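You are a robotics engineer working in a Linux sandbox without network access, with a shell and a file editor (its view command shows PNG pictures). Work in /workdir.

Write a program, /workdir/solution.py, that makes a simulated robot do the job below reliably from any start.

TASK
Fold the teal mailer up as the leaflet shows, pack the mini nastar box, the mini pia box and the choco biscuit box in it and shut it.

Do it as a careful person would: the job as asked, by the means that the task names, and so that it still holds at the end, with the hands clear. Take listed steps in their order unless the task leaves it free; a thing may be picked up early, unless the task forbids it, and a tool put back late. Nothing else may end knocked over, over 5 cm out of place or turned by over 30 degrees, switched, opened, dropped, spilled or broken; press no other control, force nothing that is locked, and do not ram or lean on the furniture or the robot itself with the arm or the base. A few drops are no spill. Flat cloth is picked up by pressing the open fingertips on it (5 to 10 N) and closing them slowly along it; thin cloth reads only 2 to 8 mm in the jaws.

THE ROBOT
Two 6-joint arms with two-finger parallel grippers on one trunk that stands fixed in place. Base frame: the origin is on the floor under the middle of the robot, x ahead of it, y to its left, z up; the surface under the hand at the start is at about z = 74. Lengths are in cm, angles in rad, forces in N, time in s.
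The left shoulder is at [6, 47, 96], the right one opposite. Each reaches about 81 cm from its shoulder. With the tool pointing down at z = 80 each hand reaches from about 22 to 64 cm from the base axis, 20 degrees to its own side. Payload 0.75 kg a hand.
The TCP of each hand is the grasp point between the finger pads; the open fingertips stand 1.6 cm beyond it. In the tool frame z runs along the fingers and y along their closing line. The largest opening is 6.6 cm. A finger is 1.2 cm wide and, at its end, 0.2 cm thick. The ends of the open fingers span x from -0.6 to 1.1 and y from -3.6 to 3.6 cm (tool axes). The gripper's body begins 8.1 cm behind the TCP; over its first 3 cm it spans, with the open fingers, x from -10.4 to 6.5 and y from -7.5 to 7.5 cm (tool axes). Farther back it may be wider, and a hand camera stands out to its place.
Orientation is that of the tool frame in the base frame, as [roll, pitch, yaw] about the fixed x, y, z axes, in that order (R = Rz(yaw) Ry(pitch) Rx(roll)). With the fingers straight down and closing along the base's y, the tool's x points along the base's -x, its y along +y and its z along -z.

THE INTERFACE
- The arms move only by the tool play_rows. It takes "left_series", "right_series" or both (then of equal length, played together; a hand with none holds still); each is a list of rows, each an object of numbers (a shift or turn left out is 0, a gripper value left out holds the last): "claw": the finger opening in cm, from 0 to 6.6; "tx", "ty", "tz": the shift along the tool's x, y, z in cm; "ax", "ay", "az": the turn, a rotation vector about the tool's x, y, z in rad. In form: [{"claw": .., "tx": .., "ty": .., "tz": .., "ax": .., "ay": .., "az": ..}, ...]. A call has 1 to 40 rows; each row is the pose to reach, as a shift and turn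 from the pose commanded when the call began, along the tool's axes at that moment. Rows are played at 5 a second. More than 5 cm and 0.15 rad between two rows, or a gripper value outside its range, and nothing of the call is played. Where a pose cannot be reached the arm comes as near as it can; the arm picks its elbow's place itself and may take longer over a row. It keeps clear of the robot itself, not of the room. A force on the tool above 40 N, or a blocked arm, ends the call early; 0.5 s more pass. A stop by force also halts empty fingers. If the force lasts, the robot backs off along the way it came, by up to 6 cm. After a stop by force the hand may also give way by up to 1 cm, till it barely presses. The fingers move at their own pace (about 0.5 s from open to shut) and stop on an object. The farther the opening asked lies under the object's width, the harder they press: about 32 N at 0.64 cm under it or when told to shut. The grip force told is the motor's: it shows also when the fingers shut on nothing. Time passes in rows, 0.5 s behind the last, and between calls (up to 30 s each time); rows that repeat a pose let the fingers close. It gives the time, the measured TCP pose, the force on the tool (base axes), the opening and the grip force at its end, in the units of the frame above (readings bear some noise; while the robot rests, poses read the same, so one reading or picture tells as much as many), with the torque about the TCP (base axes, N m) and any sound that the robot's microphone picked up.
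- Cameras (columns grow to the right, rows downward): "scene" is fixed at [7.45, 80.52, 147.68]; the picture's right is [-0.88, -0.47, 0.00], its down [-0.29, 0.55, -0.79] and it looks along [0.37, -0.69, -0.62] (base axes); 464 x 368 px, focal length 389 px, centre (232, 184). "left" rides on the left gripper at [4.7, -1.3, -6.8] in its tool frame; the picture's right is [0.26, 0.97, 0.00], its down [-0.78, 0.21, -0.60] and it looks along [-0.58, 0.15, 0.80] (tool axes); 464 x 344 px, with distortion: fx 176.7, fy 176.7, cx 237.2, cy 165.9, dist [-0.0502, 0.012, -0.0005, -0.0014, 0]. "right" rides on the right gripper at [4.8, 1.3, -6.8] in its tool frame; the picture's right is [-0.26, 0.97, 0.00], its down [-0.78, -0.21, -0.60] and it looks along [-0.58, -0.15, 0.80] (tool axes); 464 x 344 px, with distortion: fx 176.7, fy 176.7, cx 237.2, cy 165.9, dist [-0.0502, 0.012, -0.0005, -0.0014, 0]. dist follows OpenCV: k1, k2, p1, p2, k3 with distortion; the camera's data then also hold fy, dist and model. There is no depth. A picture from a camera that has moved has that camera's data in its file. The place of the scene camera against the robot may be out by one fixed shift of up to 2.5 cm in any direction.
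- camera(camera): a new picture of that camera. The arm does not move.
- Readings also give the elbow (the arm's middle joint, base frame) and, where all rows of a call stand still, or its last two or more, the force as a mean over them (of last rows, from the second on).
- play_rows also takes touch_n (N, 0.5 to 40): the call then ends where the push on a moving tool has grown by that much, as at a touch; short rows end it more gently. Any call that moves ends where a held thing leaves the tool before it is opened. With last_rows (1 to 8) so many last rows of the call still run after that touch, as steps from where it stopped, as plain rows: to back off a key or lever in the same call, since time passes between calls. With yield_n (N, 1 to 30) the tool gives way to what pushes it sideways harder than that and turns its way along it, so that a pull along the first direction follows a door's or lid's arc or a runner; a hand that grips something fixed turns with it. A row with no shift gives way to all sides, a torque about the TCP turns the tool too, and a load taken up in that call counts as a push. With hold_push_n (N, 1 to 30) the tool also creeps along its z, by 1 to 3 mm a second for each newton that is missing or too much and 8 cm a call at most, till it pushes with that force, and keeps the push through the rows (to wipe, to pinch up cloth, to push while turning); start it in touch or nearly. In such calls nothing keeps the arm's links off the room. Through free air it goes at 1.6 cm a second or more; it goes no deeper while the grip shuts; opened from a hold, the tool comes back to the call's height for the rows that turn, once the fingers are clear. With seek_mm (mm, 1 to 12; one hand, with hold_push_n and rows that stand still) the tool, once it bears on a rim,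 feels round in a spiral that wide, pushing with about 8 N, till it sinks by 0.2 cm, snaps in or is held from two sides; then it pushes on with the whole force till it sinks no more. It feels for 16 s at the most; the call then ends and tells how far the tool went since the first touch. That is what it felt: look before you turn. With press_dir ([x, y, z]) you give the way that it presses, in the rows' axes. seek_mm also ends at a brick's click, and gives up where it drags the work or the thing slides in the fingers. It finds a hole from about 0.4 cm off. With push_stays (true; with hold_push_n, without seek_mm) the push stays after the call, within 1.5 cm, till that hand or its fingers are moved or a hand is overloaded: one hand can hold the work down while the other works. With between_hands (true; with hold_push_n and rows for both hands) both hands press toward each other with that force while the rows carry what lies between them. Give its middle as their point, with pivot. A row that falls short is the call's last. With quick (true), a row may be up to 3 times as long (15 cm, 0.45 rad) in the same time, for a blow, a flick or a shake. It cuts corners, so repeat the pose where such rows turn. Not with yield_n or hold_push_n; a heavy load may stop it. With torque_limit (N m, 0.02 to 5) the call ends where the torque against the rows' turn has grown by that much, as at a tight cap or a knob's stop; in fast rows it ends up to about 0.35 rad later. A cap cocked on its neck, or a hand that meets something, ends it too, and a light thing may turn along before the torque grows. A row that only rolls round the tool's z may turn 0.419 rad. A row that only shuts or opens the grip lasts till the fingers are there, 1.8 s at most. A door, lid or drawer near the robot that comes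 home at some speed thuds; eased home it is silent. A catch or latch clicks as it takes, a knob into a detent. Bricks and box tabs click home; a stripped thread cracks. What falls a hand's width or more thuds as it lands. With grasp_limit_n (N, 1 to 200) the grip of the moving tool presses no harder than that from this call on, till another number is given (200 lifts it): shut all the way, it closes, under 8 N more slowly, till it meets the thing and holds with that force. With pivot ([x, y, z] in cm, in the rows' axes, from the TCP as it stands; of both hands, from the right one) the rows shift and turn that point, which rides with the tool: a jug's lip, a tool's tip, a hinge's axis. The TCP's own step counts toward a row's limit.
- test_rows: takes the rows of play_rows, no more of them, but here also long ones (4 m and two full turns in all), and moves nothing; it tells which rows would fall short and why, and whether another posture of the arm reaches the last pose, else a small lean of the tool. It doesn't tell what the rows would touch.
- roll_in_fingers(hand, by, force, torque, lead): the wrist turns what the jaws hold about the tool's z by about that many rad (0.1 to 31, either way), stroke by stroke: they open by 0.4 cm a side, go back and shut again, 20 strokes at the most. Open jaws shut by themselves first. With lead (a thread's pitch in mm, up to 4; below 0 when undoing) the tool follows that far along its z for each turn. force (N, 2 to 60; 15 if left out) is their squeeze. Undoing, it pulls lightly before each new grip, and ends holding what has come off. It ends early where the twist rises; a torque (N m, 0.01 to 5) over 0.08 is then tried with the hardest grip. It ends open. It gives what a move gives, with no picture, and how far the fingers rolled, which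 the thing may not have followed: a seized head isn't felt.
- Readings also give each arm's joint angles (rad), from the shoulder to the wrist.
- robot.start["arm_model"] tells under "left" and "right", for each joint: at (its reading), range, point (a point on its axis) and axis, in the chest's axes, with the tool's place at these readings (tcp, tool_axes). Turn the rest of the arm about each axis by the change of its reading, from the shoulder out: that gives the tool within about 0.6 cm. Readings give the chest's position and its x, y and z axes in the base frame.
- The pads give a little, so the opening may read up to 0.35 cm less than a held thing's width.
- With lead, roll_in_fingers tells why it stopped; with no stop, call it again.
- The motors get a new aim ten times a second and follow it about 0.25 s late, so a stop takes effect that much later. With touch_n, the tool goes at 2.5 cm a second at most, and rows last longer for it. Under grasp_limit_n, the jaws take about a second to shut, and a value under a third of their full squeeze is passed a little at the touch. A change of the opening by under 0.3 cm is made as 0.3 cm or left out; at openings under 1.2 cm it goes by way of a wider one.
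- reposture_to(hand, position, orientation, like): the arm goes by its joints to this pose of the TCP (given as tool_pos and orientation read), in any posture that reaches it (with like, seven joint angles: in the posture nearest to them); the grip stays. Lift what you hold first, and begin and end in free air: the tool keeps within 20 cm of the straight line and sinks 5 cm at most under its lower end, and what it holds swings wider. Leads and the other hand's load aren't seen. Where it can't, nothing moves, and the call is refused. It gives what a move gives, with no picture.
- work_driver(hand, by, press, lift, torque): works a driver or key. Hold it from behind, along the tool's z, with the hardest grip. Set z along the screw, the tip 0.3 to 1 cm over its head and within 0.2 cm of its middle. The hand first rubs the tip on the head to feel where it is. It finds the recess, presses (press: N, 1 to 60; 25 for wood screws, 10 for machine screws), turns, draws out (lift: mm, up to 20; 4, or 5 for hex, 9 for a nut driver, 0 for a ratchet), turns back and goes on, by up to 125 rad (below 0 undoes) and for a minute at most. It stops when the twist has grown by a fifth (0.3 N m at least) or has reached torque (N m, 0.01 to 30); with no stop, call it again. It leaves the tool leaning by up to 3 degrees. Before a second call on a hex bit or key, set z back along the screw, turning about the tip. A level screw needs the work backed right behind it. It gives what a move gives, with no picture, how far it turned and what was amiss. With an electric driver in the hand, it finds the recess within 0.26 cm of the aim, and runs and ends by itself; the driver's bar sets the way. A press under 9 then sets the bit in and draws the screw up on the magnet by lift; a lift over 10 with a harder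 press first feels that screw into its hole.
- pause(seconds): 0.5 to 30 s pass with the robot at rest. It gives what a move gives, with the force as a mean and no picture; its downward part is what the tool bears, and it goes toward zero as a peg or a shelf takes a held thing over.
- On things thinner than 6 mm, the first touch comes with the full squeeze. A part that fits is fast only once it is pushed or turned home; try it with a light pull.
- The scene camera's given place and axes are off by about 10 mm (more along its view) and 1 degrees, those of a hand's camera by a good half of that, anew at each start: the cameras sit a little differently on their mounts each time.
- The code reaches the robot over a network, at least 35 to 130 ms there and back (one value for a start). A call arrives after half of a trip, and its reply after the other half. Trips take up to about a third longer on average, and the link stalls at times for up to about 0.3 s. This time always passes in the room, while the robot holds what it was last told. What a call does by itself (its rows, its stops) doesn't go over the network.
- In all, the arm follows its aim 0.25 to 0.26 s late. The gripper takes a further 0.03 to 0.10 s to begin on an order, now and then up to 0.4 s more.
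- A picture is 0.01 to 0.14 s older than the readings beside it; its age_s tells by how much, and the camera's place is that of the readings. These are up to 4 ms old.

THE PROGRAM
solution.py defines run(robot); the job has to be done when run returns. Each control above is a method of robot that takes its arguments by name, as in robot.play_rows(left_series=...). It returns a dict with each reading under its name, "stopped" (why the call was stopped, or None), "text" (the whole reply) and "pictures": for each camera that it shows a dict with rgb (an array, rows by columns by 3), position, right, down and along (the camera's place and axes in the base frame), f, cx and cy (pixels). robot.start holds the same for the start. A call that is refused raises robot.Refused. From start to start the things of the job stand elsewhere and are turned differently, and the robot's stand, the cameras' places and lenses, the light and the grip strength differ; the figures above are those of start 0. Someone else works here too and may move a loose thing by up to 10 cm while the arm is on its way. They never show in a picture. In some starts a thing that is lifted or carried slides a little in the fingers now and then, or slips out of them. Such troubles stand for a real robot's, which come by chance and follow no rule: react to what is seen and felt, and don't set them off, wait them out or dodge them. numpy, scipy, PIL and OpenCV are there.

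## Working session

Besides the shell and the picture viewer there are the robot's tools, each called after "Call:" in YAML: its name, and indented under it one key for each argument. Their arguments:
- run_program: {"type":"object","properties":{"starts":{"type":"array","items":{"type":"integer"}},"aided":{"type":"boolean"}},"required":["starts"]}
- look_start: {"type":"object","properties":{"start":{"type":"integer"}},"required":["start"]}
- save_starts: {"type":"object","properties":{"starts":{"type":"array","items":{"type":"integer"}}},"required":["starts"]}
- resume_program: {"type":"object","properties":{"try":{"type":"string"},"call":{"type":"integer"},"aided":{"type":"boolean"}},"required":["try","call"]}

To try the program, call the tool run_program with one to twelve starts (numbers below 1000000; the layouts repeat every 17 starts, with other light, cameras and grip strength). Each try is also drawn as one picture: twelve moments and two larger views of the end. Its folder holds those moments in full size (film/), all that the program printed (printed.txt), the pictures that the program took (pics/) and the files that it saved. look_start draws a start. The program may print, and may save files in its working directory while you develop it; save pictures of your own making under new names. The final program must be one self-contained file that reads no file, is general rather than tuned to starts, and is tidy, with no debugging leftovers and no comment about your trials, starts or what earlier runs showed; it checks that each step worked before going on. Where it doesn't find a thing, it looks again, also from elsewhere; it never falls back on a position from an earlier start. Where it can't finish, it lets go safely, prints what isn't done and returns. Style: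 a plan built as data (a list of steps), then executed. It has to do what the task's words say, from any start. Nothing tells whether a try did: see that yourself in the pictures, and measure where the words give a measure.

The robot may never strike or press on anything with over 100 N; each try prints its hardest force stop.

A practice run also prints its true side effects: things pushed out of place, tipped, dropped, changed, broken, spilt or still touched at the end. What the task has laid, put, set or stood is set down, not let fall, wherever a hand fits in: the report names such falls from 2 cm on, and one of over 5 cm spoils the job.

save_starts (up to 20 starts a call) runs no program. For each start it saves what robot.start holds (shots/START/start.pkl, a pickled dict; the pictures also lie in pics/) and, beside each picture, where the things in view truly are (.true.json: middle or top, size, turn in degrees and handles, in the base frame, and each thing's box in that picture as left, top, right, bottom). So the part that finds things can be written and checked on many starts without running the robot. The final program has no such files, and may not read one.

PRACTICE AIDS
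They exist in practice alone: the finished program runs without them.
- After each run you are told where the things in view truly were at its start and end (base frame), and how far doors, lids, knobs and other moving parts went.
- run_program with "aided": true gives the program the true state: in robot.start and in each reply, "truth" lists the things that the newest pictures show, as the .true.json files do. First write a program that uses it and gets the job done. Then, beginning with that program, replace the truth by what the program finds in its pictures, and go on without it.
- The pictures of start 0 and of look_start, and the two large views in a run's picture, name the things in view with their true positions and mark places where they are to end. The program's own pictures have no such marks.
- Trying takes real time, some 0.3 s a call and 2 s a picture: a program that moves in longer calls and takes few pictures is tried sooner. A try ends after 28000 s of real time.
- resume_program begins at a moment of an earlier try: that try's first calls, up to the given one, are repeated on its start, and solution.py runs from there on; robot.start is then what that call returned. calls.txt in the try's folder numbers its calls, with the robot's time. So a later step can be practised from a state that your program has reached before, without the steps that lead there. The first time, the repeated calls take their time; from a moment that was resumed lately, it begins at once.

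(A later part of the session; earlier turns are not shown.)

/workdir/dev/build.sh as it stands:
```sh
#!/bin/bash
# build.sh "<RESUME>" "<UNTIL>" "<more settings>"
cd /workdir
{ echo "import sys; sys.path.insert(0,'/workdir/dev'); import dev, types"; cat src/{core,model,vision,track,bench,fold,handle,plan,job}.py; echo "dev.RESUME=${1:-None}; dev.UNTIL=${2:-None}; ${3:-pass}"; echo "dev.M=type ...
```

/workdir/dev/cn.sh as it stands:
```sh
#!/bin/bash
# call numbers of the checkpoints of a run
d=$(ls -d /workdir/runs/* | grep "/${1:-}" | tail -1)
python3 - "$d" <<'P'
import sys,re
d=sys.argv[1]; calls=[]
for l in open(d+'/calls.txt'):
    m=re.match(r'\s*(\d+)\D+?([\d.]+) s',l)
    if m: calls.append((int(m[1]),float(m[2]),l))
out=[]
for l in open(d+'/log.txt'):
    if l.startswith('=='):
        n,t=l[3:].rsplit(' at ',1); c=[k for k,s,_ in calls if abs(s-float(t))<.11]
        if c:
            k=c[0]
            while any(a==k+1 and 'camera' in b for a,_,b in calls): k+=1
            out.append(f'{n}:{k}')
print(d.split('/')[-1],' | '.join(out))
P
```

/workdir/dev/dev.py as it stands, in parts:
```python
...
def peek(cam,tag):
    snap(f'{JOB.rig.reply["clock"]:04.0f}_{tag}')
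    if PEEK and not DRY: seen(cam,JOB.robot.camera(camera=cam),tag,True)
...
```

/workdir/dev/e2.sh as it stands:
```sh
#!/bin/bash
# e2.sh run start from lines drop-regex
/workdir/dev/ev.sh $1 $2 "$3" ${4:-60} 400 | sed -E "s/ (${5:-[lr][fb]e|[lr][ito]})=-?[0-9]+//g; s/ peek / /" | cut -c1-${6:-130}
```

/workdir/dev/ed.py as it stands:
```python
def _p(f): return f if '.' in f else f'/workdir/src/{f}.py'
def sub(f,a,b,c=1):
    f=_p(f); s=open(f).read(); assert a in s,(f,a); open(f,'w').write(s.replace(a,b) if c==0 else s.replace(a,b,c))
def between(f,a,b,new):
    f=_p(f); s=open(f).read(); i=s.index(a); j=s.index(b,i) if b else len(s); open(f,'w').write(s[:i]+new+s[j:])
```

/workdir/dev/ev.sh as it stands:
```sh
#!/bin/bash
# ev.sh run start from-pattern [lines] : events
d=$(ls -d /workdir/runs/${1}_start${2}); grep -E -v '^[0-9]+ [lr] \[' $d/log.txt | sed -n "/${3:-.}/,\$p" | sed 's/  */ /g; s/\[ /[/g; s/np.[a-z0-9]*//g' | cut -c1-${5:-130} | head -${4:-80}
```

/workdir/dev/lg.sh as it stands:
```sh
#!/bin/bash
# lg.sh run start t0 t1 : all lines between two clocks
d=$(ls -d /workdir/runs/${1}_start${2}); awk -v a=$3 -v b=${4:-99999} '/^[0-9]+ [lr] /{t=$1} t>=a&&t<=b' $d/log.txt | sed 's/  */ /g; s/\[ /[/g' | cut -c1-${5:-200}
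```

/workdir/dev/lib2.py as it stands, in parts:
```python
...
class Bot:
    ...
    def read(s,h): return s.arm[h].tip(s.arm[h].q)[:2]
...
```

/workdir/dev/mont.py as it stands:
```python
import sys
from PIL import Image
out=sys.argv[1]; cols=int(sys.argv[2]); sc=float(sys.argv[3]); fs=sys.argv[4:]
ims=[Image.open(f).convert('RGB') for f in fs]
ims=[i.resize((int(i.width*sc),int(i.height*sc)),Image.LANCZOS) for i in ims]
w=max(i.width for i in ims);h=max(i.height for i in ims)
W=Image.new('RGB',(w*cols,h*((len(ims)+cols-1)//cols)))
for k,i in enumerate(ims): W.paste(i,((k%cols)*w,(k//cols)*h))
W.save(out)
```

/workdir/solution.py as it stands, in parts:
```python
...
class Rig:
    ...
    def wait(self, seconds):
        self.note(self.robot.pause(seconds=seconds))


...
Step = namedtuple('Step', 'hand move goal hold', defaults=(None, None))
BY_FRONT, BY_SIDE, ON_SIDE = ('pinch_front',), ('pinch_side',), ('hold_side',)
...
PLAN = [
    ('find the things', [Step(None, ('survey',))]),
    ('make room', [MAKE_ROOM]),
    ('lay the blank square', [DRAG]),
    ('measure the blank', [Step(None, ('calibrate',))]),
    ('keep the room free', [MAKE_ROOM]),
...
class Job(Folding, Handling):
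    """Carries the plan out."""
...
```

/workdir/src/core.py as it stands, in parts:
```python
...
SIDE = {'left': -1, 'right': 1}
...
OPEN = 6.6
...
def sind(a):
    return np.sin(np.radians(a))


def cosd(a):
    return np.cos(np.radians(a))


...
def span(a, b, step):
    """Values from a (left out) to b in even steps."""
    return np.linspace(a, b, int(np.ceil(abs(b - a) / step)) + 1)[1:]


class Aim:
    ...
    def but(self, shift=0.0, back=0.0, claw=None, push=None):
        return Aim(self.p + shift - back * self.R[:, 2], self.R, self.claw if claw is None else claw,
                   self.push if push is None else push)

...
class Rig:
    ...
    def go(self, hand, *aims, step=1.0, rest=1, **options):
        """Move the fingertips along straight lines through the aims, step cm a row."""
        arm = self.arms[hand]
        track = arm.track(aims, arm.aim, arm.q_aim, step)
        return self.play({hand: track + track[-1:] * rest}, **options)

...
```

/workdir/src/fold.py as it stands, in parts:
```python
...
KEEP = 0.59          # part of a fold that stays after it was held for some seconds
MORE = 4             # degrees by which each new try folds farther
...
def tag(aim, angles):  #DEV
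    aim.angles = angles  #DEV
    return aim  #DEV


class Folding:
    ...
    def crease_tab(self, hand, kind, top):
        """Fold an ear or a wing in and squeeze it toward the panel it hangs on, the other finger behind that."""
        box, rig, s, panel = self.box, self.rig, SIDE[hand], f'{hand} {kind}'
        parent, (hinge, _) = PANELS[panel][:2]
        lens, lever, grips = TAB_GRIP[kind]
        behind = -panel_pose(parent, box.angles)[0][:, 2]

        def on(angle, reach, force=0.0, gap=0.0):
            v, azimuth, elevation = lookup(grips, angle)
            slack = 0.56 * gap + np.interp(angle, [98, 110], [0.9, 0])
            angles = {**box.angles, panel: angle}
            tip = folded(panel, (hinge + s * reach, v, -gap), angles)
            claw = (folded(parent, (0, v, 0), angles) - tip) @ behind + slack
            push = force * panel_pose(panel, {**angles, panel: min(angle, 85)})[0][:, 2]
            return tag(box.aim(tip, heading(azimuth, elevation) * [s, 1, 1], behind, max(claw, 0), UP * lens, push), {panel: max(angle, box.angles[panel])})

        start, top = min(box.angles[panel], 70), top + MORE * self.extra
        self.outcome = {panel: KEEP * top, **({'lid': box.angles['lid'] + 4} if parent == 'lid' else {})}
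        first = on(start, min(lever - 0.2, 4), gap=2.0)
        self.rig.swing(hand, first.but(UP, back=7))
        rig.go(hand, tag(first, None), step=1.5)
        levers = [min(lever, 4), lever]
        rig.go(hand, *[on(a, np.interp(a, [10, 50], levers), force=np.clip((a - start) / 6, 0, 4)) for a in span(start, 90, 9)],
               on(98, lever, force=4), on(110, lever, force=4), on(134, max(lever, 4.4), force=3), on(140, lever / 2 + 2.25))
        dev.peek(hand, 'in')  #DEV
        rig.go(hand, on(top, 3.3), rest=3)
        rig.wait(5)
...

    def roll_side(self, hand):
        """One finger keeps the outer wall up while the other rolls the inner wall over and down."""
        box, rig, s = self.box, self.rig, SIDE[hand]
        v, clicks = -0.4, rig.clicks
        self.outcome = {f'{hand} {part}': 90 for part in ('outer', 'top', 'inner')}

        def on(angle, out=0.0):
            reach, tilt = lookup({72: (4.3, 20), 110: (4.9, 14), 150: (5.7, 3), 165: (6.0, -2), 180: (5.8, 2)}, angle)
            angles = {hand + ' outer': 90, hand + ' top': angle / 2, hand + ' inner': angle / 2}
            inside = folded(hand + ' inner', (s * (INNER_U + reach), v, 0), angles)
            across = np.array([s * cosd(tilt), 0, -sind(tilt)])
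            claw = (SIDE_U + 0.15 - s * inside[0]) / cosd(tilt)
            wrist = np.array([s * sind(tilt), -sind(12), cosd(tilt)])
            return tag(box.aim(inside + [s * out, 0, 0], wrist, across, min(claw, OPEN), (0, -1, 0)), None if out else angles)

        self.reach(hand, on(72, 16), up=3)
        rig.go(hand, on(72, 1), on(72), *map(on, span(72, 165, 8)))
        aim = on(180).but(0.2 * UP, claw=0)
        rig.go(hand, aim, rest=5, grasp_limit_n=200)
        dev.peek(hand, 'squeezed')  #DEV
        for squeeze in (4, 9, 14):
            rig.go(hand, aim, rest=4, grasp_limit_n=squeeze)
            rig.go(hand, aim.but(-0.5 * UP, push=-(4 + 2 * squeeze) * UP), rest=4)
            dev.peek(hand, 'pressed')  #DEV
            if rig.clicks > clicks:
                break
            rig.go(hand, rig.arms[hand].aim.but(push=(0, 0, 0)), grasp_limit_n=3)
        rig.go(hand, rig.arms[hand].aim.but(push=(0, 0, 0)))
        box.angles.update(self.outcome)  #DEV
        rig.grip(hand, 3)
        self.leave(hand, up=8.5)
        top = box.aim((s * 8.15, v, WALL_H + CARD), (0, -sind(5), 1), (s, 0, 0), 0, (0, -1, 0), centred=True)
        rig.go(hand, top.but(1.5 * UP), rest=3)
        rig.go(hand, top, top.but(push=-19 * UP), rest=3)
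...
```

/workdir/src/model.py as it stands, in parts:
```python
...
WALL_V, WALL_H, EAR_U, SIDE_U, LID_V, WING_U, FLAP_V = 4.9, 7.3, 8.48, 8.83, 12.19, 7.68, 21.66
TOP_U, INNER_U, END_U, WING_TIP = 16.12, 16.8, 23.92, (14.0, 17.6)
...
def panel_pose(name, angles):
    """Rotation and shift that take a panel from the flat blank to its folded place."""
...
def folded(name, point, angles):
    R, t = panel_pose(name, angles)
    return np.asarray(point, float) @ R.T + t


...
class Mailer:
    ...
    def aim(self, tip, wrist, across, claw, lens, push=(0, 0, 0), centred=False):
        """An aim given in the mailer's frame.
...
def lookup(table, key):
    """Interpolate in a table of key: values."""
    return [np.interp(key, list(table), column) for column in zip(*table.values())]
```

Call:
resume_program:
  try: "050_start29"
  call: 541
  aided: true

```text
start 29: the program ran to its end; ended at 1490 s after 73 calls; force stops 1, the hardest at 40 N; side effects: none; picture: runs/051_start29/film.png
truly, at the start (base frame, cm): teal mailer middle [25.3, -4.9, 74.1], turned -96.0 degrees; mini nastar box middle [22.8, 33.2, 74.8], turned 78.0 degrees; teal mailer inside top [25.7, -4.9, 74.3], turned -96.0 degrees; mini pia box middle [33.4, -32.1, 74.8], turned 169.0 degrees; choco biscuit box middle [50.4, -26.5, 74.8], turned -123.0 degrees; teal mailer left back ear middle [34.9, 4.8, 74.1], turned to 0.0 degrees (shut 90.0, open 0.0); teal mailer right back ear middle [32.5, -16.4, 74.1], turned to 0.0 degrees (shut 90.0, open 0.0); teal mailer right lid wing middle [40.9, -17.0, 74.1], turned to 0.0 degrees (shut 90.0, open 0.0); teal mailer right inner wall middle [23.1, -25.1, 74.1], turned to 0.0 degrees (shut 90.0, open 0.0); teal mailer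 right wall top middle [23.5, -21.2, 74.1], turned to 0.0 degrees (shut 90.0, open 0.0); teal mailer left lid wing middle [43.2, 3.6, 74.1], turned to 0.0 degrees (shut 90.0, open 0.0); teal mailer left outer wall middle [26.7, 7.6, 74.1], turned to -0.0 degrees (shut 90.0, open 0.0); teal mailer right outer wall middle [23.9, -17.3, 74.1], turned to -0.0 degrees (shut 90.0, open 0.0); teal mailer left wall top middle [27.2, 11.5, 74.1], turned to 0.0 degrees (shut 90.0, open 0.0); teal mailer back wall middle [33.9, -5.8, 74.1], turned to -0.0 degrees (shut 90.0, open 0.0); teal mailer left inner wall middle [27.6, 15.4, 74.1], turned to 0.0 degrees (shut 90.0, open 0.0)
truly, at the end (base frame, cm): teal mailer middle [37.9, -1.9, 74.1], turned -86.0 degrees; mini nastar box middle [37.9, -1.4, 75.0], turned -85.0 degrees; mini pia box middle [38.0, -2.2, 76.6], turned 94.0 degrees; choco biscuit box middle [38.1, -1.8, 78.2], turned -85.0 degrees; teal mailer right wall top middle [38.6, -10.4, 81.4], turned to 93.7 degrees (shut 90.0, open 0.0); teal mailer left wall top middle [37.3, 6.6, 81.4], turned to 93.4 degrees (shut 90.0, open 0.0); teal mailer right outer wall middle [38.6, -10.7, 77.8], turned to 89.6 degrees (shut 90.0, open 0.0); teal mailer right inner wall middle [38.6, -10.0, 77.8], turned to 85.8 degrees (shut 90.0, open 0.0); teal mailer left outer wall middle [37.2, 7.0, 77.8], turned to 89.6 degrees (shut 90.0, open 0.0); teal mailer right lid wing middle [38.8, -9.3, 78.6], turned to 94.3 degrees (shut 90.0, open 0.0); teal mailer left inner wall middle [37.3, 6.2, 77.8], turned to 86.0 degrees (shut 90.0, open 0.0); teal mailer left lid wing middle [37.6, 5.6, 78.6], turned to 94.0 degrees (shut 90.0, open 0.0); teal mailer lid middle [37.9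, -1.9, 81.3], turned to 91.3 degrees (shut 90.0, open 0.0); teal mailer tuck flap middle [33.3, -2.2, 77.8], turned to 88.3 degrees (shut 90.0, open 0.0); teal mailer front wall middle [33.0, -2.3, 77.8], turned to 89.3 degrees (shut 90.0, open 0.0); teal mailer back wall middle [42.7, -1.5, 77.8], turned to 91.0 degrees (shut 90.0, open 0.0)
truly, parts that move: teal mailer left back ear turns from 90 (shut) to 0 (open) degrees: 0 at the start, -74.2 to 165.9 on the way, 89.4 at the end; teal mailer right back ear turns from 90 (shut) to 0 (open) degrees: 0 at the start, -74.2 to 158.8 on the way, 89.4 at the end; teal mailer right lid wing turns from 90 (shut) to 0 (open) degrees: 0 at the start, -25.7 to 163.5 on the way, 94.3 at the end; teal mailer right inner wall turns from 90 (shut) to 0 (open) degrees: 0 at the start, 0 to 109.7 on the way, 85.8 at the end; teal mailer right wall top turns from 90 (shut) to 0 (open) degrees: 0 at the start, -0.7 to 96.4 on the way, 93.7 at the end; teal mailer left lid wing turns from 90 (shut) to 0 (open) degrees: 0 at the start, 0 to 164.2 on the way, 94 at the end; teal mailer left outer wall turns from 90 (shut) to 0 (open) degrees: -0 at the start, -0.1 to 90.4 on the way, 89.6 at the end; teal mailer right outer wall turns from 90 (shut) to 0 (open) degrees: -0 at the start, -0 to 90.4 on the way, 89.6 at the end
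The mailer is folded, packed and shut.
```

```bash
cd /workdir && dev/e2.sh 051 29 'shut the lid' 70; grep -n -i "click\|sound\|heard" runs/051_start29/log.txt | cut -c1-300
```

```text
== shut the lid at 1203.7
- right tip_lid 58 
 see 0.74 348 front=94 back=91 lid=-39 flap=81 lw=97 rw=93 [37.1 -1.6 -86.5] [-0.3 0.1 -0.5]
 see 0.77 348 front=94 back=91 lid=-39 flap=81 lw=95 rw=93 [37.2 -1.6 -86.6] [-0.2 0.1 -0.5] !front=90
 r over.8.2.9.4.5 lw=94.0 lid=55.0.4.7.7 rw=94.5 [37.4 -1.7 -86. ] 
 see 0.83 323 front=93 back=91 lid=26 flap=79 lw=96 rw=94 [37.1 -1.7 -86.6] [-0.3 -0. -0.4] !front=90
- right tuck 
 see 0.90 321 front=93 back=91 lid=25 flap=80 lw=95 rw=94 [37.2 -2.2 -86.6] [-0.3 -0.4 -0.5]
 lean 0.3
 r above back=90.8 flap=81.8 front=89.6.5 lw=94.0 lid=25.1.4.7.6.7 rw=94.5 [37.5 -1.8 -86.2] 
 r bent back=90.3 flap=115.2 front=89.6.5 lw=94.0 lid=34.3.4.7.6.7 rw=94.3 [38. -1.7 -85. ] 
 r in back=91.1 flap=114.8 front=89.6.5 lw=94.0 lid=59.8.4.7.6.7 rw=94.3 [38.1 -1.8 -84.9] 
 r down back=91.1 flap=88.1 front=89.3.5 lw=94.0 lid=91.5.4.7.6.7 rw=94.3 [37.7 -2.1 -85.9] 
 r pressed back=91.1 flap=88.1 front=89.3.5 lw=94.0 lid=91.5.4.7.6.7 rw=94.3 [37.7 -2.1 -85.9] 
 see 0.80 250 front=89 back=91 lid=109 flap=63 lw=95 rw=94 [37.5 -1.9 -86.1] [-0.3 0.2 -0.4]
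- None watch 
 r w0.4.7.0.6.5 lw=94.0.4.7.6.7 rw=94.3 [37.8 -2.1 -85.7] 
 r w1.4.7.0.6.5 lw=94.0.4.7.6.7 rw=94.3 [37.8 -2.1 -85.7] 
 r w2.4.7.0.6.5 lw=94.0.4.7.6.7 rw=94.3 [37.8 -2.1 -85.7] 
 r w3.4.7.0.6.5 lw=94.0.4.7.6.7 rw=94.3 [37.8 -2.1 -85.7] 
 r w4.4.7.0.6.5 lw=94.0.4.7.6.7 rw=94.3 [37.8 -2.1 -85.7] 
- right long 
 r p0 back=91.1 flap=88.2 front=89.3.7.5 lw=94.0 lid=91.5.7.6.7 rw=94.3 [37.8 -2. -85.7] 
 r p60 back=91.1 flap=88.2 front=89.3.7.4 lw=94.0 lid=91.5.8.6.7 rw=94.3 [37.9 -1.9 -85.8] 
 see 0.72 298 front=92 back=91 lid=110 flap=64 lw=95 rw=94 [37.6 -1.7 -86. ] [-0.3 0.2 -0.3]
- None watch 
 r w0.4.7.0.6.4 lw=94.0.4.8.6.7 rw=94.3 [37.9 -1.9 -85.7] 
 r w1.4.7.0.6.4 lw=94.0.4.8.6.7 rw=94.3 [37.9 -1.9 -85.7] 
 r w2.4.7.0.6.4 lw=94.0.4.8.6.7 rw=94.3 [37.9 -1.9 -85.7] 
 r w3.4.7.0.6.4 lw=94.0.4.8.6.7 rw=94.3 [37.9 -1.9 -85.7] 
 r w4.4.7.0.6.4 lw=94.0.4.8.6.7 rw=94.3 [37.9 -1.9 -85.7] 
== end at 1490.2
```

```bash
cd /workdir && ls runs/051_start29/pics/*.png | tr '\n' ' ' | sed 's#runs/051_start29/pics/##g'; grep -n STOP runs/051_start29/log.txt | cut -c1-200; dev/lg.sh 051 29 1230 1310 130 | grep -v "^ r w\|peek" | head -60
```

```text
597_left.png 603_right.png 607_right.png 612_right.png 616_right.png 620_left.png 627_right.png 629_right.png 631_right.png 634_right.png 636_right.png 641_right.png 642_right.png 644_right.png 646_right.png 648_right.png 650_right.png 657_right.png 660_right.png 664_right.png 665_right.png 667_right.png 669_right.png 671_right.png 673_right.png 1232 r [5.7 0.8 10.5] e 0.38 0.48 -0.10 F -3 8 -3 w 0.0 
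1240 r [5.7 4.1 12.8] e 0.21 0.11 -0.12 F 3 -7 2 w 0.0 
1242 r [11.8 6.0 15.7] e 0.15 -0.09 -0.38 F -1 3 -5 w 0.0 
1243 r [21.0 -3.0 15.0] e 0.10 0.02 0.14 F -2 6 -2 w 6.58 
 see 0.83 323 front=93 back=91 lid=26 flap=79 lw=96 rw=94 [37.1 -1.7 -86.6] [-0.3 -0. -0.4] !front=90
- right tuck 
1246 l [-8.2 -1.1 8.2] e 0.19 0.06 -0.06 F 0 1 0 w 4.46 
1247 l [-12.5 -1.1 12.7] e 0.10 -0.01 0.25 F 4 5 -4 w 4.46 
1250 l [-21.0 -3.0 15.0] e 0.06 -0.02 0.31 F 3 5 -3 w 6.58 
 see 0.90 321 front=93 back=91 lid=25 flap=80 lw=95 rw=94 [37.2 -2.2 -86.6] [-0.3 -0.4 -0.5]
 lean 0.3
1254 r [1.3 0.1 17.8] e -0.09 -0.08 -0.27 F 7 -10 -1 w 6.58 
1255 r [1.3 0.1 14.8] e -0.04 0.00 -0.26 F -1 1 1 w 6.58 
1256 r [1.0 -0.3 14.0] e 0.08 0.17 -0.16 F -2 1 2 w 6.58 
1257 r [0.9 -0.4 14.1] e 0.14 0.05 -0.66 F -9 10 -0 w 6.59 
1258 r [0.9 -0.3 14.5] e 0.16 -0.10 -0.49 F 2 -2 -4 w 6.58 
1259 r [0.8 -0.2 14.5] e 0.12 0.02 -0.23 F 5 -4 -0 w 6.58 
1262 r [1.0 0.6 12.8] e 0.00 -0.30 -0.06 F -7 6 0 w 3.73 
1266 r [1.0 -1.5 10.1] e 0.34 -0.21 -0.27 F -7 4 -1 w 3.58 
1267 r [0.8 -3.3 9.4] e 0.61 0.30 -0.25 F 5 -3 4 w 6.05 
1269 r [0.9 -4.1 7.1] e 0.65 0.24 -0.14 F 6 -5 7 w 6.03 
1272 r [0.9 -4.1 7.1] e 0.59 0.20 -0.18 F 4 -3 19 w 6.03 
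1279 r [0.9 -4.1 15.1] e 0.55 0.29 -0.42 F -1 1 -5 w 6.02 
1284 r [21.0 -3.0 15.0] e 0.16 -0.11 0.12 F -1 6 -4 w 6.59 
 see 0.80 250 front=89 back=91 lid=109 flap=63 lw=95 rw=94 [37.5 -1.9 -86.1] [-0.3 0.2 -0.4]
- None watch 
- right long 
```

```bash
cd /workdir && P=runs/051_start29/pics; python3 dev/mont.py m.png 3 0.9 $P/641_right.png $P/642_right.png $P/650_right.png $P/664_right.png $P/665_right.png $P/673_right.png; grep -n "stopped\|passed" runs/051_start29/calls.txt | head; sed -n 1,3p runs/051_start29/calls.txt
```

```text
1 0.1 s camera
2 0.1 s camera
3 0.2 s camera
```

View /workdir/m.png

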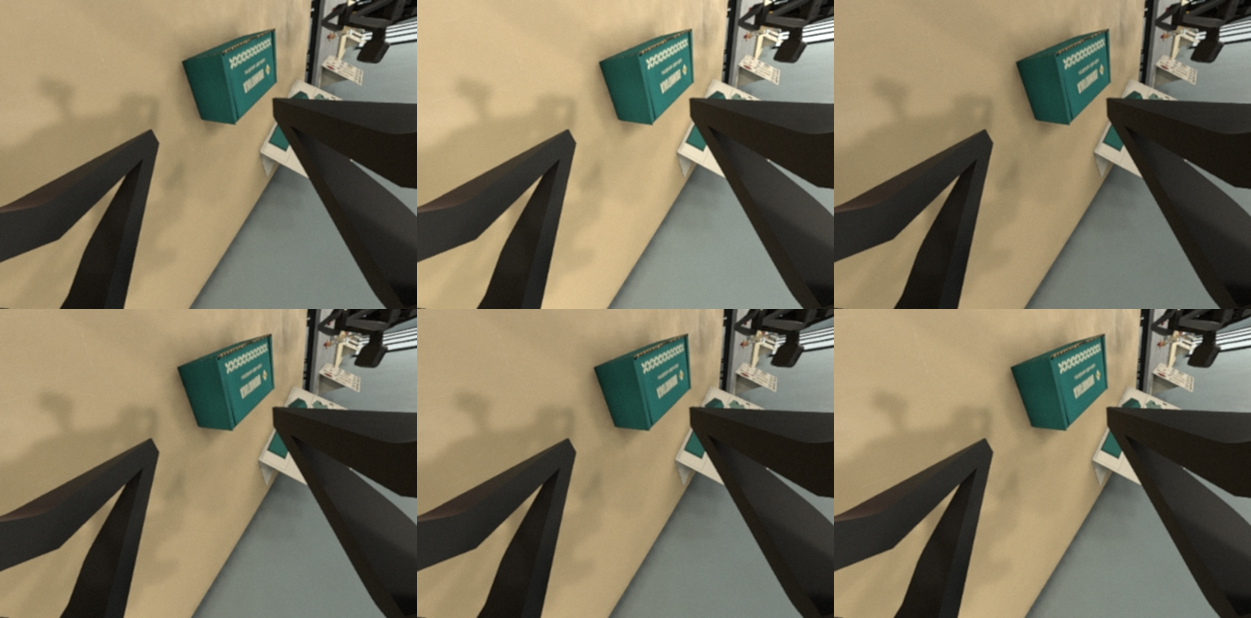

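```bash
cd /workdir && cat > dev/x1.py <<'E'
def _watch(self, n=2, s=12):
    for k in range(n):
        dev.peek('scene', 'w%d'%k)
        self.rig.wait(s)
Job.watch=_watch
dev.DEC=0
PLAN[-3:]=[(f'fold the {h} wing in', [Step(h, ('crease_tab', 'wing', 138), None, BY_SIDE)]) for h in ('right','left')]+[('shut the lid', [Step('right', ('tip_lid', 58), None, ON_SIDE), Step('right', ('tuck',)), Step(None,('watch',))])]
E
dev/build.sh "('050_start29','fold the right wing in')" None "dev.PEEK=True"; cat dev/x1.py >> solution.py; sed -n '/def crease_tab/,/def raise_side/p' src/fold.py | grep -n "134\|140"
```

```text
24:               on(98, lever, force=4), on(110, lever, force=4), on(134, max(lever, 4.4), force=3), on(140, lever / 2 + 2.25))
```

Call:
resume_program:
  try: "050_start29"
  call: 509
  aided: true

```text
start 29: the program ran to its end; ended at 1350 s after 93 calls; force stops 1, the hardest at 40 N; side effects: post box lid is still touched; post box flap is still touched; picture: runs/052_start29/film.png
truly, at the start (base frame, cm): teal mailer middle [25.3, -4.9, 74.1], turned -96.0 degrees; mini nastar box middle [22.8, 33.2, 74.8], turned 78.0 degrees; teal mailer inside top [25.7, -4.9, 74.3], turned -96.0 degrees; mini pia box middle [33.4, -32.1, 74.8], turned 169.0 degrees; choco biscuit box middle [50.4, -26.5, 74.8], turned -123.0 degrees; teal mailer left back ear middle [34.9, 4.8, 74.1], turned to 0.0 degrees (shut 90.0, open 0.0); teal mailer right back ear middle [32.5, -16.4, 74.1], turned to 0.0 degrees (shut 90.0, open 0.0); teal mailer right lid wing middle [40.9, -17.0, 74.1], turned to 0.0 degrees (shut 90.0, open 0.0); teal mailer right inner wall middle [23.1, -25.1, 74.1], turned to 0.0 degrees (shut 90.0, open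 0.0); teal mailer right wall top middle [23.5, -21.2, 74.1], turned to 0.0 degrees (shut 90.0, open 0.0); teal mailer left lid wing middle [43.2, 3.6, 74.1], turned to 0.0 degrees (shut 90.0, open 0.0); teal mailer left outer wall middle [26.7, 7.6, 74.1], turned to -0.0 degrees (shut 90.0, open 0.0); teal mailer right outer wall middle [23.9, -17.3, 74.1], turned to -0.0 degrees (shut 90.0, open 0.0); teal mailer left wall top middle [27.2, 11.5, 74.1], turned to 0.0 degrees (shut 90.0, open 0.0); teal mailer back wall middle [33.9, -5.8, 74.1], turned to -0.0 degrees (shut 90.0, open 0.0); teal mailer left inner wall middle [27.6, 15.4, 74.1], turned to 0.0 degrees (shut 90.0, open 0.0)
truly, at the end (base frame, cm): teal mailer middle [32.7, -10.3, 76.9], turned 176.0 degrees; mini nastar box middle [33.4, -10.8, 77.6], turned 176.0 degrees; teal mailer inside top [32.7, -10.7, 76.9], turned 176.0 degrees; mini pia box middle [32.7, -11.4, 79.0], turned -4.0 degrees; choco biscuit box middle [33.1, -12.1, 80.4], turned 176.0 degrees; teal mailer tuck flap middle [33.2, -22.9, 90.8], turned to 82.3 degrees (shut 90.0, open 0.0); teal mailer lid middle [32.8, -21.1, 85.0], turned to -27.6 degrees (shut 90.0, open 0.0); teal mailer right lid wing middle [25.0, -18.8, 87.6], turned to 80.4 degrees (shut 90.0, open 0.0); teal mailer left lid wing middle [41.1, -19.8, 86.2], turned to 81.8 degrees (shut 90.0, open 0.0); teal mailer right wall top middle [24.7, -12.4, 84.4], turned to 94.7 degrees (shut 90.0, open 0.0); teal mailer back wall middle [32.5, -16.2, 78.5], turned to 89.8 degrees (shut 90.0, open 0.0); teal mailer right back ear middle [24.2, -13.6, 79.9], turned to 89.4 degrees (shut 90.0, open 0.0); teal mailer right inner wall middle [24.9, -11.1, 81.0],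 turned to 84.7 degrees (shut 90.0, open 0.0); teal mailer right outer wall middle [24.2, -11.1, 81.1], turned to 89.6 degrees (shut 90.0, open 0.0); teal mailer left wall top middle [41.6, -13.5, 82.9], turned to 94.7 degrees (shut 90.0, open 0.0); teal mailer front wall middle [33.4, -7.1, 82.0], turned to 89.6 degrees (shut 90.0, open 0.0)
truly, parts that move: teal mailer left back ear turns from 90 (shut) to 0 (open) degrees: 0 at the start, -74.2 to 165.9 on the way, 89.4 at the end; teal mailer right back ear turns from 90 (shut) to 0 (open) degrees: 0 at the start, -74.2 to 158.8 on the way, 89.4 at the end; teal mailer right lid wing turns from 90 (shut) to 0 (open) degrees: 0 at the start, -25.7 to 145.5 on the way, 80.4 at the end; teal mailer right inner wall turns from 90 (shut) to 0 (open) degrees: 0 at the start, 0 to 109.7 on the way, 84.7 at the end; teal mailer right wall top turns from 90 (shut) to 0 (open) degrees: 0 at the start, -0.7 to 96.4 on the way, 94.7 at the end; teal mailer left lid wing turns from 90 (shut) to 0 (open) degrees: 0 at the start, 0 to 145.5 on the way, 81.8 at the end; teal mailer left outer wall turns from 90 (shut) to 0 (open) degrees: -0 at the start, -0.1 to 90.4 on the way, 89.6 at the end; teal mailer right outer wall turns from 90 (shut) to 0 (open) degrees: -0 at the start, -0 to 90.4 on the way, 89.6 at the end
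The mailer is folded, packed and shut.
```

```bash
cd /workdir && dev/e2.sh 052 29 'fold the right wing' 70
```

```text
== fold the right wing in at 1124.0
- right crease_tab wing 138 
 r in flap=81 front=90 lid=-40 rw=146 [37.5 -1.6 -87. ] 
 r down flap=81 front=90 lid=-41 rw=144 [37.4 -1.6 -87.2] 
 see 0.50 371 front=94 back=88 lid=-32 flap=82 lw=4 rw=74 [37.3 -1.6 -89.8] [-0.1 0. -2.8] !front=90 !lid=-40 !rw=81
== fold the left wing in at 1150.5
- left crease_tab wing 138 
 see 0.73 335 front=94 back=88 lid=-36 flap=81 rw=74 [37.3 -1.9 -87.2] [-0.2 -0.3 -0.2] !rw=81
 see 0.77 337 front=94 back=89 lid=-38 flap=81 rw=74 [37.3 -2.2 -86.9] [-0.2 -0.5 -0.8] !front=90 !rw=81
 l in flap=81 front=90 lw=146 lid=-38 rw=81 [37.5 -1.7 -86. ] 
 l down flap=81 front=90 lw=144 lid=-40 [37.5 -1.7 -86. ] 
 see 0.73 358 front=93 back=89 lid=-38 flap=81 lw=87 rw=74 [37.2 -2.1 -86.8] [-0.3 -0.4 -0.7] !lw=82 !rw=81
== shut the lid at 1201.7
- right tip_lid 58 
 see 0.73 356 front=93 back=90 lid=-39 flap=81 lw=86 rw=74 [37.2 -1.6 -86.8] [-0.3 0.1 -0.8] !lw=82 !rw=81
 see 0.76 353 front=93 back=91 lid=-39 flap=81 lw=85 rw=74 [37.2 -1.6 -86.9] [-0.3 0.1 -0.8] !front=90
 r over back=91 flap=81 lw=82 lid=-2 rw=81 [34.4 -2.8 -106. ] 
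 see 0.98 233 front=92 back=87 lid=-5 flap=79 lw=85 rw=74 [34. -2.8 -107.6] [-0.3 0.1 -1.4] !back=91 !lid=-11 !rw=81
- None drag 
 see 0.94 358 front=89 back=89 lid=-7 flap=79 lw=84 rw=74 [33.9 -3.3 -106.8] [-0.4 -0.5 -0.5] !lid=-11 !rw=81
 drag {'left': (-8.3, -1.2, 7.8), 'right': (8.3, -1.2, 7.8)} 11 [37.3 -1. -90. ]
 see 0.91 283 front=90 back=91 lid=-11 flap=81 lw=84 rw=74 [34. -2.9 -107.1] [-0.3 -0.1 -0.8] !rw=81
 see 0.80 279 front=90 back=89 lid=-14 flap=81 lw=83 rw=75 [36.6 0.1 -101.5] [-0.3 -0. -0.6] !rw=81
- right tuck 
 lean 0.65
 r above back=90 flap=82 lw=82 lid=-14 rw=81 [37. 0.1 -100.9] 
 r bent back=90 flap=128 lw=82 lid=-11 rw=81 [36.9 0.1 -100.9] 
 r in back=91 flap=150 front=90 lw=82 lid=20 rw=81 [35.4 0.3 -105. ] 
 r down back=90 flap=92 front=90 lw=82 lid=7 rw=80 [32.4 1.1 -99.2] 
 r pressed back=90 flap=92 front=90 lw=82 lid=8 rw=80 [32.4 1.1 -99.2] tilt 1
 see 1.17 358 front=95 back=89 lid=-35 flap=60 lw=83 rw=75 [38.8 -1.1 -109.1] [6.2 9.2 -285.7] !front=90 !lid=-28 !flap=82 !rw=80
- None watch 
 s w0 back=90 flap=82 front=90 lw=82 lid=-28 rw=80 [32.6 -10.3 176.6] tilt 22
 s w1 back=90 flap=82 front=90 lw=82 lid=-28 rw=80 [32.7 -10.3 176.6] tilt 22
== end at 1350.2
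```

```bash
cd /workdir && cat dev/rolls.py && python3 dev/rolls.py 050; python3 dev/rolls.py 049; dev/cn.sh 050_start17; dev/e2.sh 050 17 'roll the left side wall' 32 'xx' 170
```

```text
import sys,re,glob
for f in sorted(sum((glob.glob(f'/workdir/runs/{a}*/log.txt') for a in sys.argv[1:]),[])):
    cur=None;out=''
    for l in open(f):
        if l.startswith('- '):
            cur=l.split()[1][0] if 'roll_side' in l else None
            if cur: out+='\n   '+cur+':'
        elif cur and 'click' in l: out+=' CLICK'
        elif cur and 'STOP' in l: out+=' STOP'
        elif cur and 'peek' in l:
            g=lambda k:(re.search(f' {cur}{k}=(-?\\d+)',l) or [0,'?'])[1]
            out+=f" {l.split()[2][:2]}({g('o')},{g('t')},{g('i')})"
    if out: print(f.split('/')[-2],out)
050_start17 
   l: sq(90,68,112) pr(90,71,109) pr(90,71,109) pr(90,72,108) pr(51,45,73)
   l: STOP
   l: STOP
   l: STOP
   l: STOP
   l: STOP
050_start19 
   l: sq(90,68,112) pr(90,72,108) pr(90,72,108) pr(90,72,108) CLICK pr(90,82,98)
   r: sq(90,71,109) CLICK pr(90,82,99) pr(90,95,85)
050_start28 
   l: sq(90,71,109) CLICK pr(90,82,98) pr(90,95,85)
   r: sq(90,70,110) CLICK pr(90,81,99) pr(90,95,85)
050_start29 
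   l: sq(90,72,108) CLICK pr(90,82,98) pr(90,95,84)
   r: sq(89,76,95) pr(89,75,97) CLICK pr(90,82,98) pr(90,95,84)
049_start0 
   l: sq(90,70,110) CLICK pr(90,81,99) pr(90,95,85)
   r: sq(90,71,109) CLICK pr(90,83,98) STOP pr(90,95,86)
049_start11 
   l: sq(90,70,110) CLICK pr(90,82,98) pr(90,95,85)
049_start12 
   l: sq(90,70,110) pr(90,79,102) pr(90,79,101) pr(90,78,102) CLICK pr(90,95,86)
   r: sq(90,73,108) CLICK pr(90,82,98) pr(90,95,84)
049_start8 
   l: sq(90,72,108) CLICK pr(90,82,98) pr(90,95,85)
   r: sq(90,70,110) CLICK pr(90,82,98) pr(90,95,85)
050_start17 find the things:3 | make room:42 | lay the blank square:95 | measure the blank:125 | keep the room free:159 | raise the front wall:159 | stand the back wall up:173 | stand the front wall up:239 | fold the right back ear in:255 | fold the right front ear in:275 | fold the left back ear in:286 | fold the left front ear in:307 | roll the left side wall over the ears:318 | end:455
== roll the left side wall over the ears at 724.5
- left pry left inner (-23.92, -2) (-1, 0) (0, -1) 1 {'left top': 14, 'left inner': 46} 2.2 
 l pried back=80 front=90 lbe=93 lfe=93 li=22 lo=6 lt=29 rbe=94 rfe=93 [37.1 -2. -90.8] 
 see 0.97 415 front=90 back=80 lid=-38 lfe=97 lbe=95 li=26 rfe=95 rbe=94 [37.5 -2. -90.2] [0.4 0. 0.7] !lfe=93 !li=9
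- left raise_side 
 l under back=80 front=90 lbe=93 lfe=93 li=10 lo=5 lt=16 rbe=94 rfe=93 [37.1 -2. -90.8] 
 l up back=80 front=90 lbe=93 lfe=93 li=5 lo=89 lt=9 lw=1 rbe=94 rfe=93 [37.1 -2. -90.8] 
 see 0.97 404 front=89 back=80 lid=-37 lfe=96 lbe=95 lo=49 li=18 rfe=95 rbe=94 [37.3 -1.9 -89.5] [0.3 0. 0.4] !lfe=93 !lt=12 !li=9
- left roll_side 
 l squeezed back=80 front=90 lbe=90 lfe=90 li=112 lo=90 lt=68 lw=1 rbe=94 rfe=93 [37. -2. -90.1] 
 l pressed back=80 front=90 lbe=90 lfe=90 li=109 lo=90 lt=71 lw=1 rbe=94 rfe=93 [36.9 -1.9 -89.1] 
 l pressed back=80 front=89 lbe=90 lfe=90 li=109 lo=90 lt=71 lw=1 rbe=94 rfe=93 [36.8 -1.6 -88.1] 
 l pressed back=80 front=89 lbe=90 lfe=90 li=108 lo=90 lt=72 lw=1 rbe=94 rfe=93 [36.7 -1.5 -87.8] 
 l pressed back=80 front=89 lbe=92 lfe=89 li=73 lo=51 lt=45 lw=1 rbe=94 rfe=93 [36.7 -1.5 -88.1] 
 see 0.80 363 front=89 back=88 lid=-43 lfe=96 lbe=95 lo=64 lt=96 li=91 rfe=95 rbe=92 [37.9 -1.5 -87.2] [1.2 0.1 0.8] !back=80 !lid=-36 !lfe=89 !lt=42 !li=65
- left roll_side 1
 ['stopped in row 26 (left hand): the force on the tool passed its limit at 40 N (the readings are from after the stop); the commanded pose is now the measured one']
 RECOVER a hand was stopped
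 see 0.74 351 front=89 back=87 lid=-37 lfe=97 lbe=95 lo=55 lt=69 li=86 rfe=94 rbe=93 [37. -1.3 -87.8] [0.3 0.3 0.2] !lfe=89 !lo=51 !lt=42 !li=61
- left roll_side 2
 see 0.75 366 front=89 back=87 lid=-36 lfe=97 lbe=95 lo=53 lt=68 li=86 rfe=94 rbe=94 [37.1 -1.4 -88. ] [0.3 0.2 0.2] !lfe=89 !lt=42 !li=61
 ['stopped in row 24 (left hand): the force on the tool passed its limit at 40 N (the readings are from after the stop); the commanded pose is now the measured one']
 RECOVER a hand was stopped
 see 0.92 338 front=88 back=88 lid=-36 lfe=97 lbe=95 lo=53 lt=46 li=68 rfe=94 rbe=94 [37.1 -1.4 -88.2] [0.3 0.2 0.1] !lfe=92 !lt=42
- left roll_side 3
 see 0.99 339 front=89 back=88 lid=-35 lfe=97 lbe=95 lo=52 lt=46 li=67 rfe=94 rbe=94 [37.2 -1.5 -88.2] [0.3 0. 0.5] !lfe=92
 ['stopped in row 25 (left hand): the force on the tool passed its limit at 40 N (the readings are from after the stop); the commanded pose is now the measured one']
 RECOVER a hand was stopped
 see 1.09 348 front=89 back=87 lid=-36 lfe=97 lbe=95 lo=52 lt=31 li=84 rfe=93 rbe=94 [37.5 -1.8 -90.5] [0.3 0.1 0.4] !lfe=93 !lt=42 !li=65
- left roll_side 4
 see 0.92 348 front=89 back=86 lid=-36 lfe=97 lbe=95 lo=51 lt=30 li=83 rfe=93 rbe=94 [37.6 -2. -90.7] [0.3 -0. 0.3] !lfe=93 !lt=42 !li=65
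 ['stopped in row 25 (left hand): the force on the tool passed its limit at 40 N (the readings are from after the stop); the commanded pose is now the measured one']
```

```bash
cd /workdir && dev/e2.sh 050 17 'stand the back wall' 48 'xx' 150; for r in 050_start19 049_start12 050_start28 049_start8; do grep -m1 squeezed runs/$r/log.txt | cut -c1-120; done
```

```text
== stand the back wall up at 403.1
- right pry right back ear (12.86, 8.6) (1, 0) (0, -1) 1 {'right back ear': 48} 2.5 
 see 0.95 371 front=53 [36.9 -1.4 -88.8] [0.4 -0. 0.3]
 see 0.93 372 front=53 [37. -1.3 -88.9] [0.4 0.1 0.3]
 r pried rbe=45 [36.6 -1.4 -89.1] 
 see 0.96 376 front=53 rbe=24 [37. -1.3 -88.8] [0.4 0.1 0.2]
- right raise_back 84 
 see 0.95 374 front=53 rbe=25 [37. -1.5 -88.7] [0.4 -0. 0.4]
 see 0.94 377 front=53 rbe=25 [37. -1.4 -88.8] [0.4 0.1 0.4]
 r under front=53 rbe=32 [36.6 -1.5 -89.1] 
 r held front=53 rbe=42 [36.6 -1.5 -89.1] 
 r up back=82 front=53 rbe=-32 [36.6 -1.5 -89.3] 
 see 0.91 365 front=53 back=40 [36.9 -1.4 -89. ] [0.3 0.1 0.3]
- right crease_back 156 -68 
 see 1.00 366 front=53 back=39 rbe=-3 [37. -1.6 -88.8] [0.4 0. 0.5]
 see 0.93 364 front=53 back=39 rbe=-4 [37. -1.6 -88.8] [0.3 0. 0.3]
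 r held back=38 rbe=-4 [36.7 -1.6 -89. ] 
 dwell [-0.21 -0.37 -0.56]
 r over lbe=-70 lid=-69 rbe=-70 [36.7 -1.6 -89. ] 
 see 0.92 397 front=53 back=88 lid=-34 lbe=-21 rbe=-36 [36.9 -1.6 -89. ] [0.3 0.1 0.2] !lbe=-36
== stand the front wall up at 548.7
- right swing_front 151 
 r under back=89 front=52 lbe=-36 [36.6 -1.7 -89.3] 
 dwell [0.21 -0.07 -0.28]
 r up back=89 front=150 lbe=-36 lfe=-33 lid=-36 rbe=-36 rfe=-33 [36.7 -1.7 -88.9] 
 see 0.93 444 front=89 back=88 lid=-35 lfe=-13 lbe=-19 rfe=-4 rbe=-38 [37.1 -1.6 -88.5] [0.3 0.1 0.4] !lbe=-36 !rfe=-15
== fold the right back ear in at 580.5
- right crease_tab back ear 158 
 see 0.89 413 front=88 back=88 lid=-34 lfe=-15 lbe=-20 rfe=-8 rbe=-38 [37.1 -1.7 -88.7] [0.3 0. 0.4] !rfe=-15
 see 0.85 439 front=89 back=87 lid=-35 lfe=-15 lbe=-19 rfe=-8 rbe=-38 [37.1 -1.7 -88.8] [0.3 0. 0.3] !lbe=-36 !rfe=-15
 r in back=86 front=92 lbe=-36 lfe=-15 lid=-36 rbe=142 rfe=-15 rw=3 [36.7 -1.7 -89. ] tilt 2
 r down back=85 front=91 lbe=-36 lfe=-15 lid=-36 rbe=159 rfe=-15 rw=5 [36.7 -1.7 -89. ] tilt 1
 see 0.89 458 front=89 back=83 lid=-35 lfe=-15 lbe=-23 rfe=-7 rbe=98 [37.1 -1.6 -88.8] [0.4 0.1 0.2] !lbe=-36 !rfe=-15 !rbe=94
== fold the right front ear in at 624.5
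- right crease_tab front ear 158 
 r in back=83 front=90 lbe=-36 lfe=-15 rbe=94 rfe=146 [36.8 -1.6 -88.2] 
 r down back=82 front=90 lbe=-36 lfe=-15 rbe=94 rfe=159 [36.9 -1.5 -87.6] 
 see 0.88 454 front=89 back=83 lid=-36 lfe=-15 lbe=-25 rfe=95 rbe=98 [37.3 -1.5 -87.4] [0.4 0.1 0.4] !lbe=-36 !rbe=94
== fold the left back ear in at 651.3
- left crease_tab back ear 158 
 see 0.84 384 front=89 back=82 lid=-37 lfe=-16 lbe=-27 rfe=95 rbe=97 [37.2 -1.6 -87.9] [0.4 -0. 0.3]
 see 0.82 386 front=89 back=82 lid=-36 lfe=-16 lbe=-30 rfe=95 rbe=96 [37.1 -1.6 -87.7] [0.4 -0. 0.4]
 l in back=83 front=91 lbe=143 lfe=-15 lw=3 lid=-36 rbe=94 rfe=93 [36.9 -1.7 -89. ] tilt 2
 l down back=79 front=91 lbe=162 lfe=-15 lw=4 lid=-36 rbe=94 rfe=93 [36.8 -1.7 -88.9] tilt 1
 see 0.99 410 front=90 back=80 lid=-37 lfe=-16 lbe=96 rfe=95 rbe=95 [37.2 -1.6 -88.5] [0.4 0. 0.4] !lbe=93
== fold the left front ear in at 695.8
- left crease_tab front ear 158 
 l in back=80 front=90 lbe=93 lfe=142 rbe=94 rfe=93 [36.9 -1.7 -89.8] 
  peek l squeezed back=79 front=89 lbe=90 lfe=90 li=112 lo=90 lt=68 lw=1 rbe=93 rfe=75 [ 36.8  -6.8 -99.4] 
  peek l squeezed back=81 front=90 lbe=90 lfe=90 li=110 lo=90 lt=70 lw=1 rbe=92 rfe=94 [ 37.7  -2.3 -90. ] 
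  peek l squeezed back=84 front=89 lbe=90 lfe=90 li=109 lo=90 lt=71 lw=1 rbe=92 rfe=92 [ 37.7  -7.3 -96.7] 
  peek l squeezed back=85 front=89 lbe=90 lfe=90 li=108 lo=90 lt=72 lw=1 rbe=92 rfe=93 [ 38.4  -2.7 -90.1] 
```

```bash
cd /workdir && cp -r src bak/src_052 && python3 - <<'E'
exec(open('dev/ed.py').read())
sub('fold','''        behind = -panel_pose(parent, box.angles)[0][:, 2]

        def on(angle, reach, force=0.0, gap=0.0):
            v, azimuth, elevation = lookup(grips, angle)
            slack = 0.56 * gap + np.interp(angle, [98, 110], [0.9, 0])
            angles = {**box.angles, panel: angle}
''','''        leaning = box.angles[parent], 97 + MORE * self.extra if parent == 'back' else box.angles[parent]

        def on(angle, reach, force=0.0, gap=0.0):
            v, azimuth, elevation = lookup(grips, angle)
            slack = 0.56 * gap + np.interp(angle, [98, 110], [0.9, 0])
            angles = {**box.angles, panel: angle, parent: np.interp(angle, [90, 134], leaning)}
            behind = -panel_pose(parent, angles)[0][:, 2]
''')
sub('fold','''        self.outcome = {panel: KEEP * top, **({'lid': box.angles['lid'] + 4} if parent == 'lid' else {})}
''','''        self.outcome = {panel: KEEP * top, parent: box.angles[parent] + (parent != 'front')}
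''')
between('fold','    def roll_side(self, hand):','        aim = on(180)','''    def roll_side(self, hand):
        """One finger keeps the outer wall up while the other rolls the inner wall over and down."""
        box, rig, s = self.box, self.rig, SIDE[hand]
        outer, top, inner = (f'{hand} {part}' for part in ('outer', 'top', 'inner'))
        v, clicks, wall, start = -0.4, rig.clicks, box.angles[outer], box.angles[top] + box.angles[inner]
        self.outcome = {outer: 90, top: 90, inner: 90}

        def on(angle, wall=90, out=0.0):
            reach, tilt = lookup({72: (4.3, 20), 110: (4.9, 14), 150: (5.7, 3), 165: (6.0, -2), 180: (5.8, 2)}, angle)
            point, angles = (s * (INNER_U + reach), v, 0), {outer: wall, top: angle / 2, inner: angle / 2}
            claw = (SIDE_U + 0.15 - s * folded(inner, point, {**angles, outer: 90})[0]) / cosd(tilt)
            tilt += 90 - wall
            across, wrist = (s * cosd(tilt), 0, -sind(tilt)), (s * sind(tilt), -sind(12), cosd(tilt))
            return tag(box.aim(folded(inner, point, angles) + [s * out, 0, 0], wrist, across, min(claw, OPEN), (0, -1, 0)), None if out else angles)

        if start < 70:
            start = 72
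            self.reach(hand, on(start, out=16), up=3)
            rig.go(hand, on(start, out=1), on(start))
        else:
            start = np.clip(start, 110, 150)
            self.reach(hand, on(start, wall).but(back=1, claw=OPEN), back=7, up=0)
            dev.peek(hand, 'astride')  #DEV
            rig.go(hand, *[on(start, a) for a in span(min(wall, 89), 90, 6)])
        rig.go(hand, *map(on, span(start, 165, 8)))
''')
E
dev/build.sh "('050_start17','fold the right back ear in')" "'roll the right side wall over the ears'" "dev.PEEK=True"
```

```text
(no output)
```

Call:
resume_program:
  try: "050_start17"
  call: 255
  aided: true

```text
start 17: the program ran to its end; ended at 952 s after 171 calls; force stops 0; side effects: post box front is still touched; post box left roll is still touched; picture: runs/053_start17/film.png
truly, at the start (base frame, cm): teal mailer middle [29.2, -5.7, 74.1], turned -84.0 degrees; mini nastar box middle [46.1, 26.9, 74.8], turned -18.0 degrees; teal mailer inside top [29.6, -5.6, 74.3], turned -84.0 degrees; mini pia box middle [57.4, -21.1, 74.8], turned -151.0 degrees; choco biscuit box middle [48.9, -38.7, 74.8], turned 165.0 degrees; teal mailer left back ear middle [36.5, 5.8, 74.1], turned to 0.0 degrees (shut 90.0, open 0.0); teal mailer right inner wall middle [31.2, -25.9, 74.1], turned to 0.0 degrees (shut 90.0, open 0.0); teal mailer left wall top middle [27.6, 10.7, 74.1], turned to 0.0 degrees (shut 90.0, open 0.0); teal mailer right wall top middle [30.8, -22.1, 74.1], turned to 0.0 degrees (shut 90.0, open 0.0); teal mailer left outer wall middle [28.0, 6.8, 74.1], turned to -0.0 degrees (shut 90.0, open 0.0); teal mailer left inner wall middle [27.2, 14.6, 74.1], turned to 0.0 degrees (shut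 90.0, open 0.0); teal mailer right back ear middle [38.6, -15.4, 74.1], turned to 0.0 degrees (shut 90.0, open 0.0); teal mailer right outer wall middle [30.4, -18.1, 74.1], turned to -0.0 degrees (shut 90.0, open 0.0); teal mailer left lid wing middle [44.9, 6.3, 74.1], turned to 0.0 degrees (shut 90.0, open 0.0); teal mailer right lid wing middle [47.0, -14.3, 74.1], turned to 0.0 degrees (shut 90.0, open 0.0); teal mailer left front ear middle [19.8, 4.1, 74.1], turned to -0.0 degrees (shut 90.0, open 0.0)
truly, at the end (base frame, cm): teal mailer middle [37.0, -1.9, 74.1], turned -89.0 degrees; mini nastar box middle [45.7, 33.9, 74.8], turned 0.0 degrees; teal mailer inside top [37.4, -1.9, 74.3], turned -89.0 degrees; mini pia box middle [57.7, -28.2, 74.8], turned 90.0 degrees; choco biscuit box middle [48.9, -38.7, 74.8], turned 165.0 degrees; teal mailer front wall middle [32.0, -2.0, 77.8], turned to 89.5 degrees (shut 90.0, open 0.0); teal mailer left wall top middle [36.8, 6.6, 81.4], turned to 95.1 degrees (shut 90.0, open 0.0); teal mailer left inner wall middle [36.8, 6.3, 77.8], turned to 84.4 degrees (shut 90.0, open 0.0); teal mailer left outer wall middle [36.8, 7.0, 77.8], turned to 89.6 degrees (shut 90.0, open 0.0); teal mailer left back ear middle [39.6, 6.7, 77.7], turned to 89.4 degrees (shut 90.0, open 0.0); teal mailer back wall middle [41.9, -1.8, 77.8], turned to 89.2 degrees (shut 90.0, open 0.0); teal mailer right front ear middle [34.3, -10.4, 77.7], turned to 89.4 degrees (shut 90.0, open 0.0); teal mailer right inner wall middle [37.1, -10.0, 77.8], turned to 84.6 degrees (shut 90.0, open 0.0); teal mailer right wall top middle [37.1, -10.4, 81.4], turned to 94.8 degrees (shut 90.0, open 0.0); teal mailer lid middle [44.8, -1.8, 85.3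], turned to -35.9 degrees (shut 90.0, open 0.0); teal mailer left lid wing middle [44.5, 8.6, 85.2], turned to 1.2 degrees (shut 90.0, open 0.0)
truly, parts that move: teal mailer left back ear turns from 90 (shut) to 0 (open) degrees: 0 at the start, -70.1 to 161.9 on the way, 89.4 at the end; teal mailer right inner wall turns from 90 (shut) to 0 (open) degrees: 0 at the start, 0 to 109.4 on the way, 84.6 at the end; teal mailer left wall top turns from 90 (shut) to 0 (open) degrees: 0 at the start, 0 to 95.1 on the way, 95.1 at the end; teal mailer right wall top turns from 90 (shut) to 0 (open) degrees: 0 at the start, -0.1 to 99 on the way, 94.8 at the end; teal mailer left outer wall turns from 90 (shut) to 0 (open) degrees: -0 at the start, -0 to 90.5 on the way, 89.6 at the end; teal mailer left inner wall turns from 90 (shut) to 0 (open) degrees: 0 at the start, 0 to 109.9 on the way, 84.4 at the end; teal mailer right back ear turns from 90 (shut) to 0 (open) degrees: 0 at the start, -70.1 to 161.4 on the way, 89.4 at the end; teal mailer right outer wall turns from 90 (shut) to 0 (open) degrees: -0 at the start, -0 to 90.4 on the way, 89.6 at the end
The mailer is folded, packed and shut.
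```

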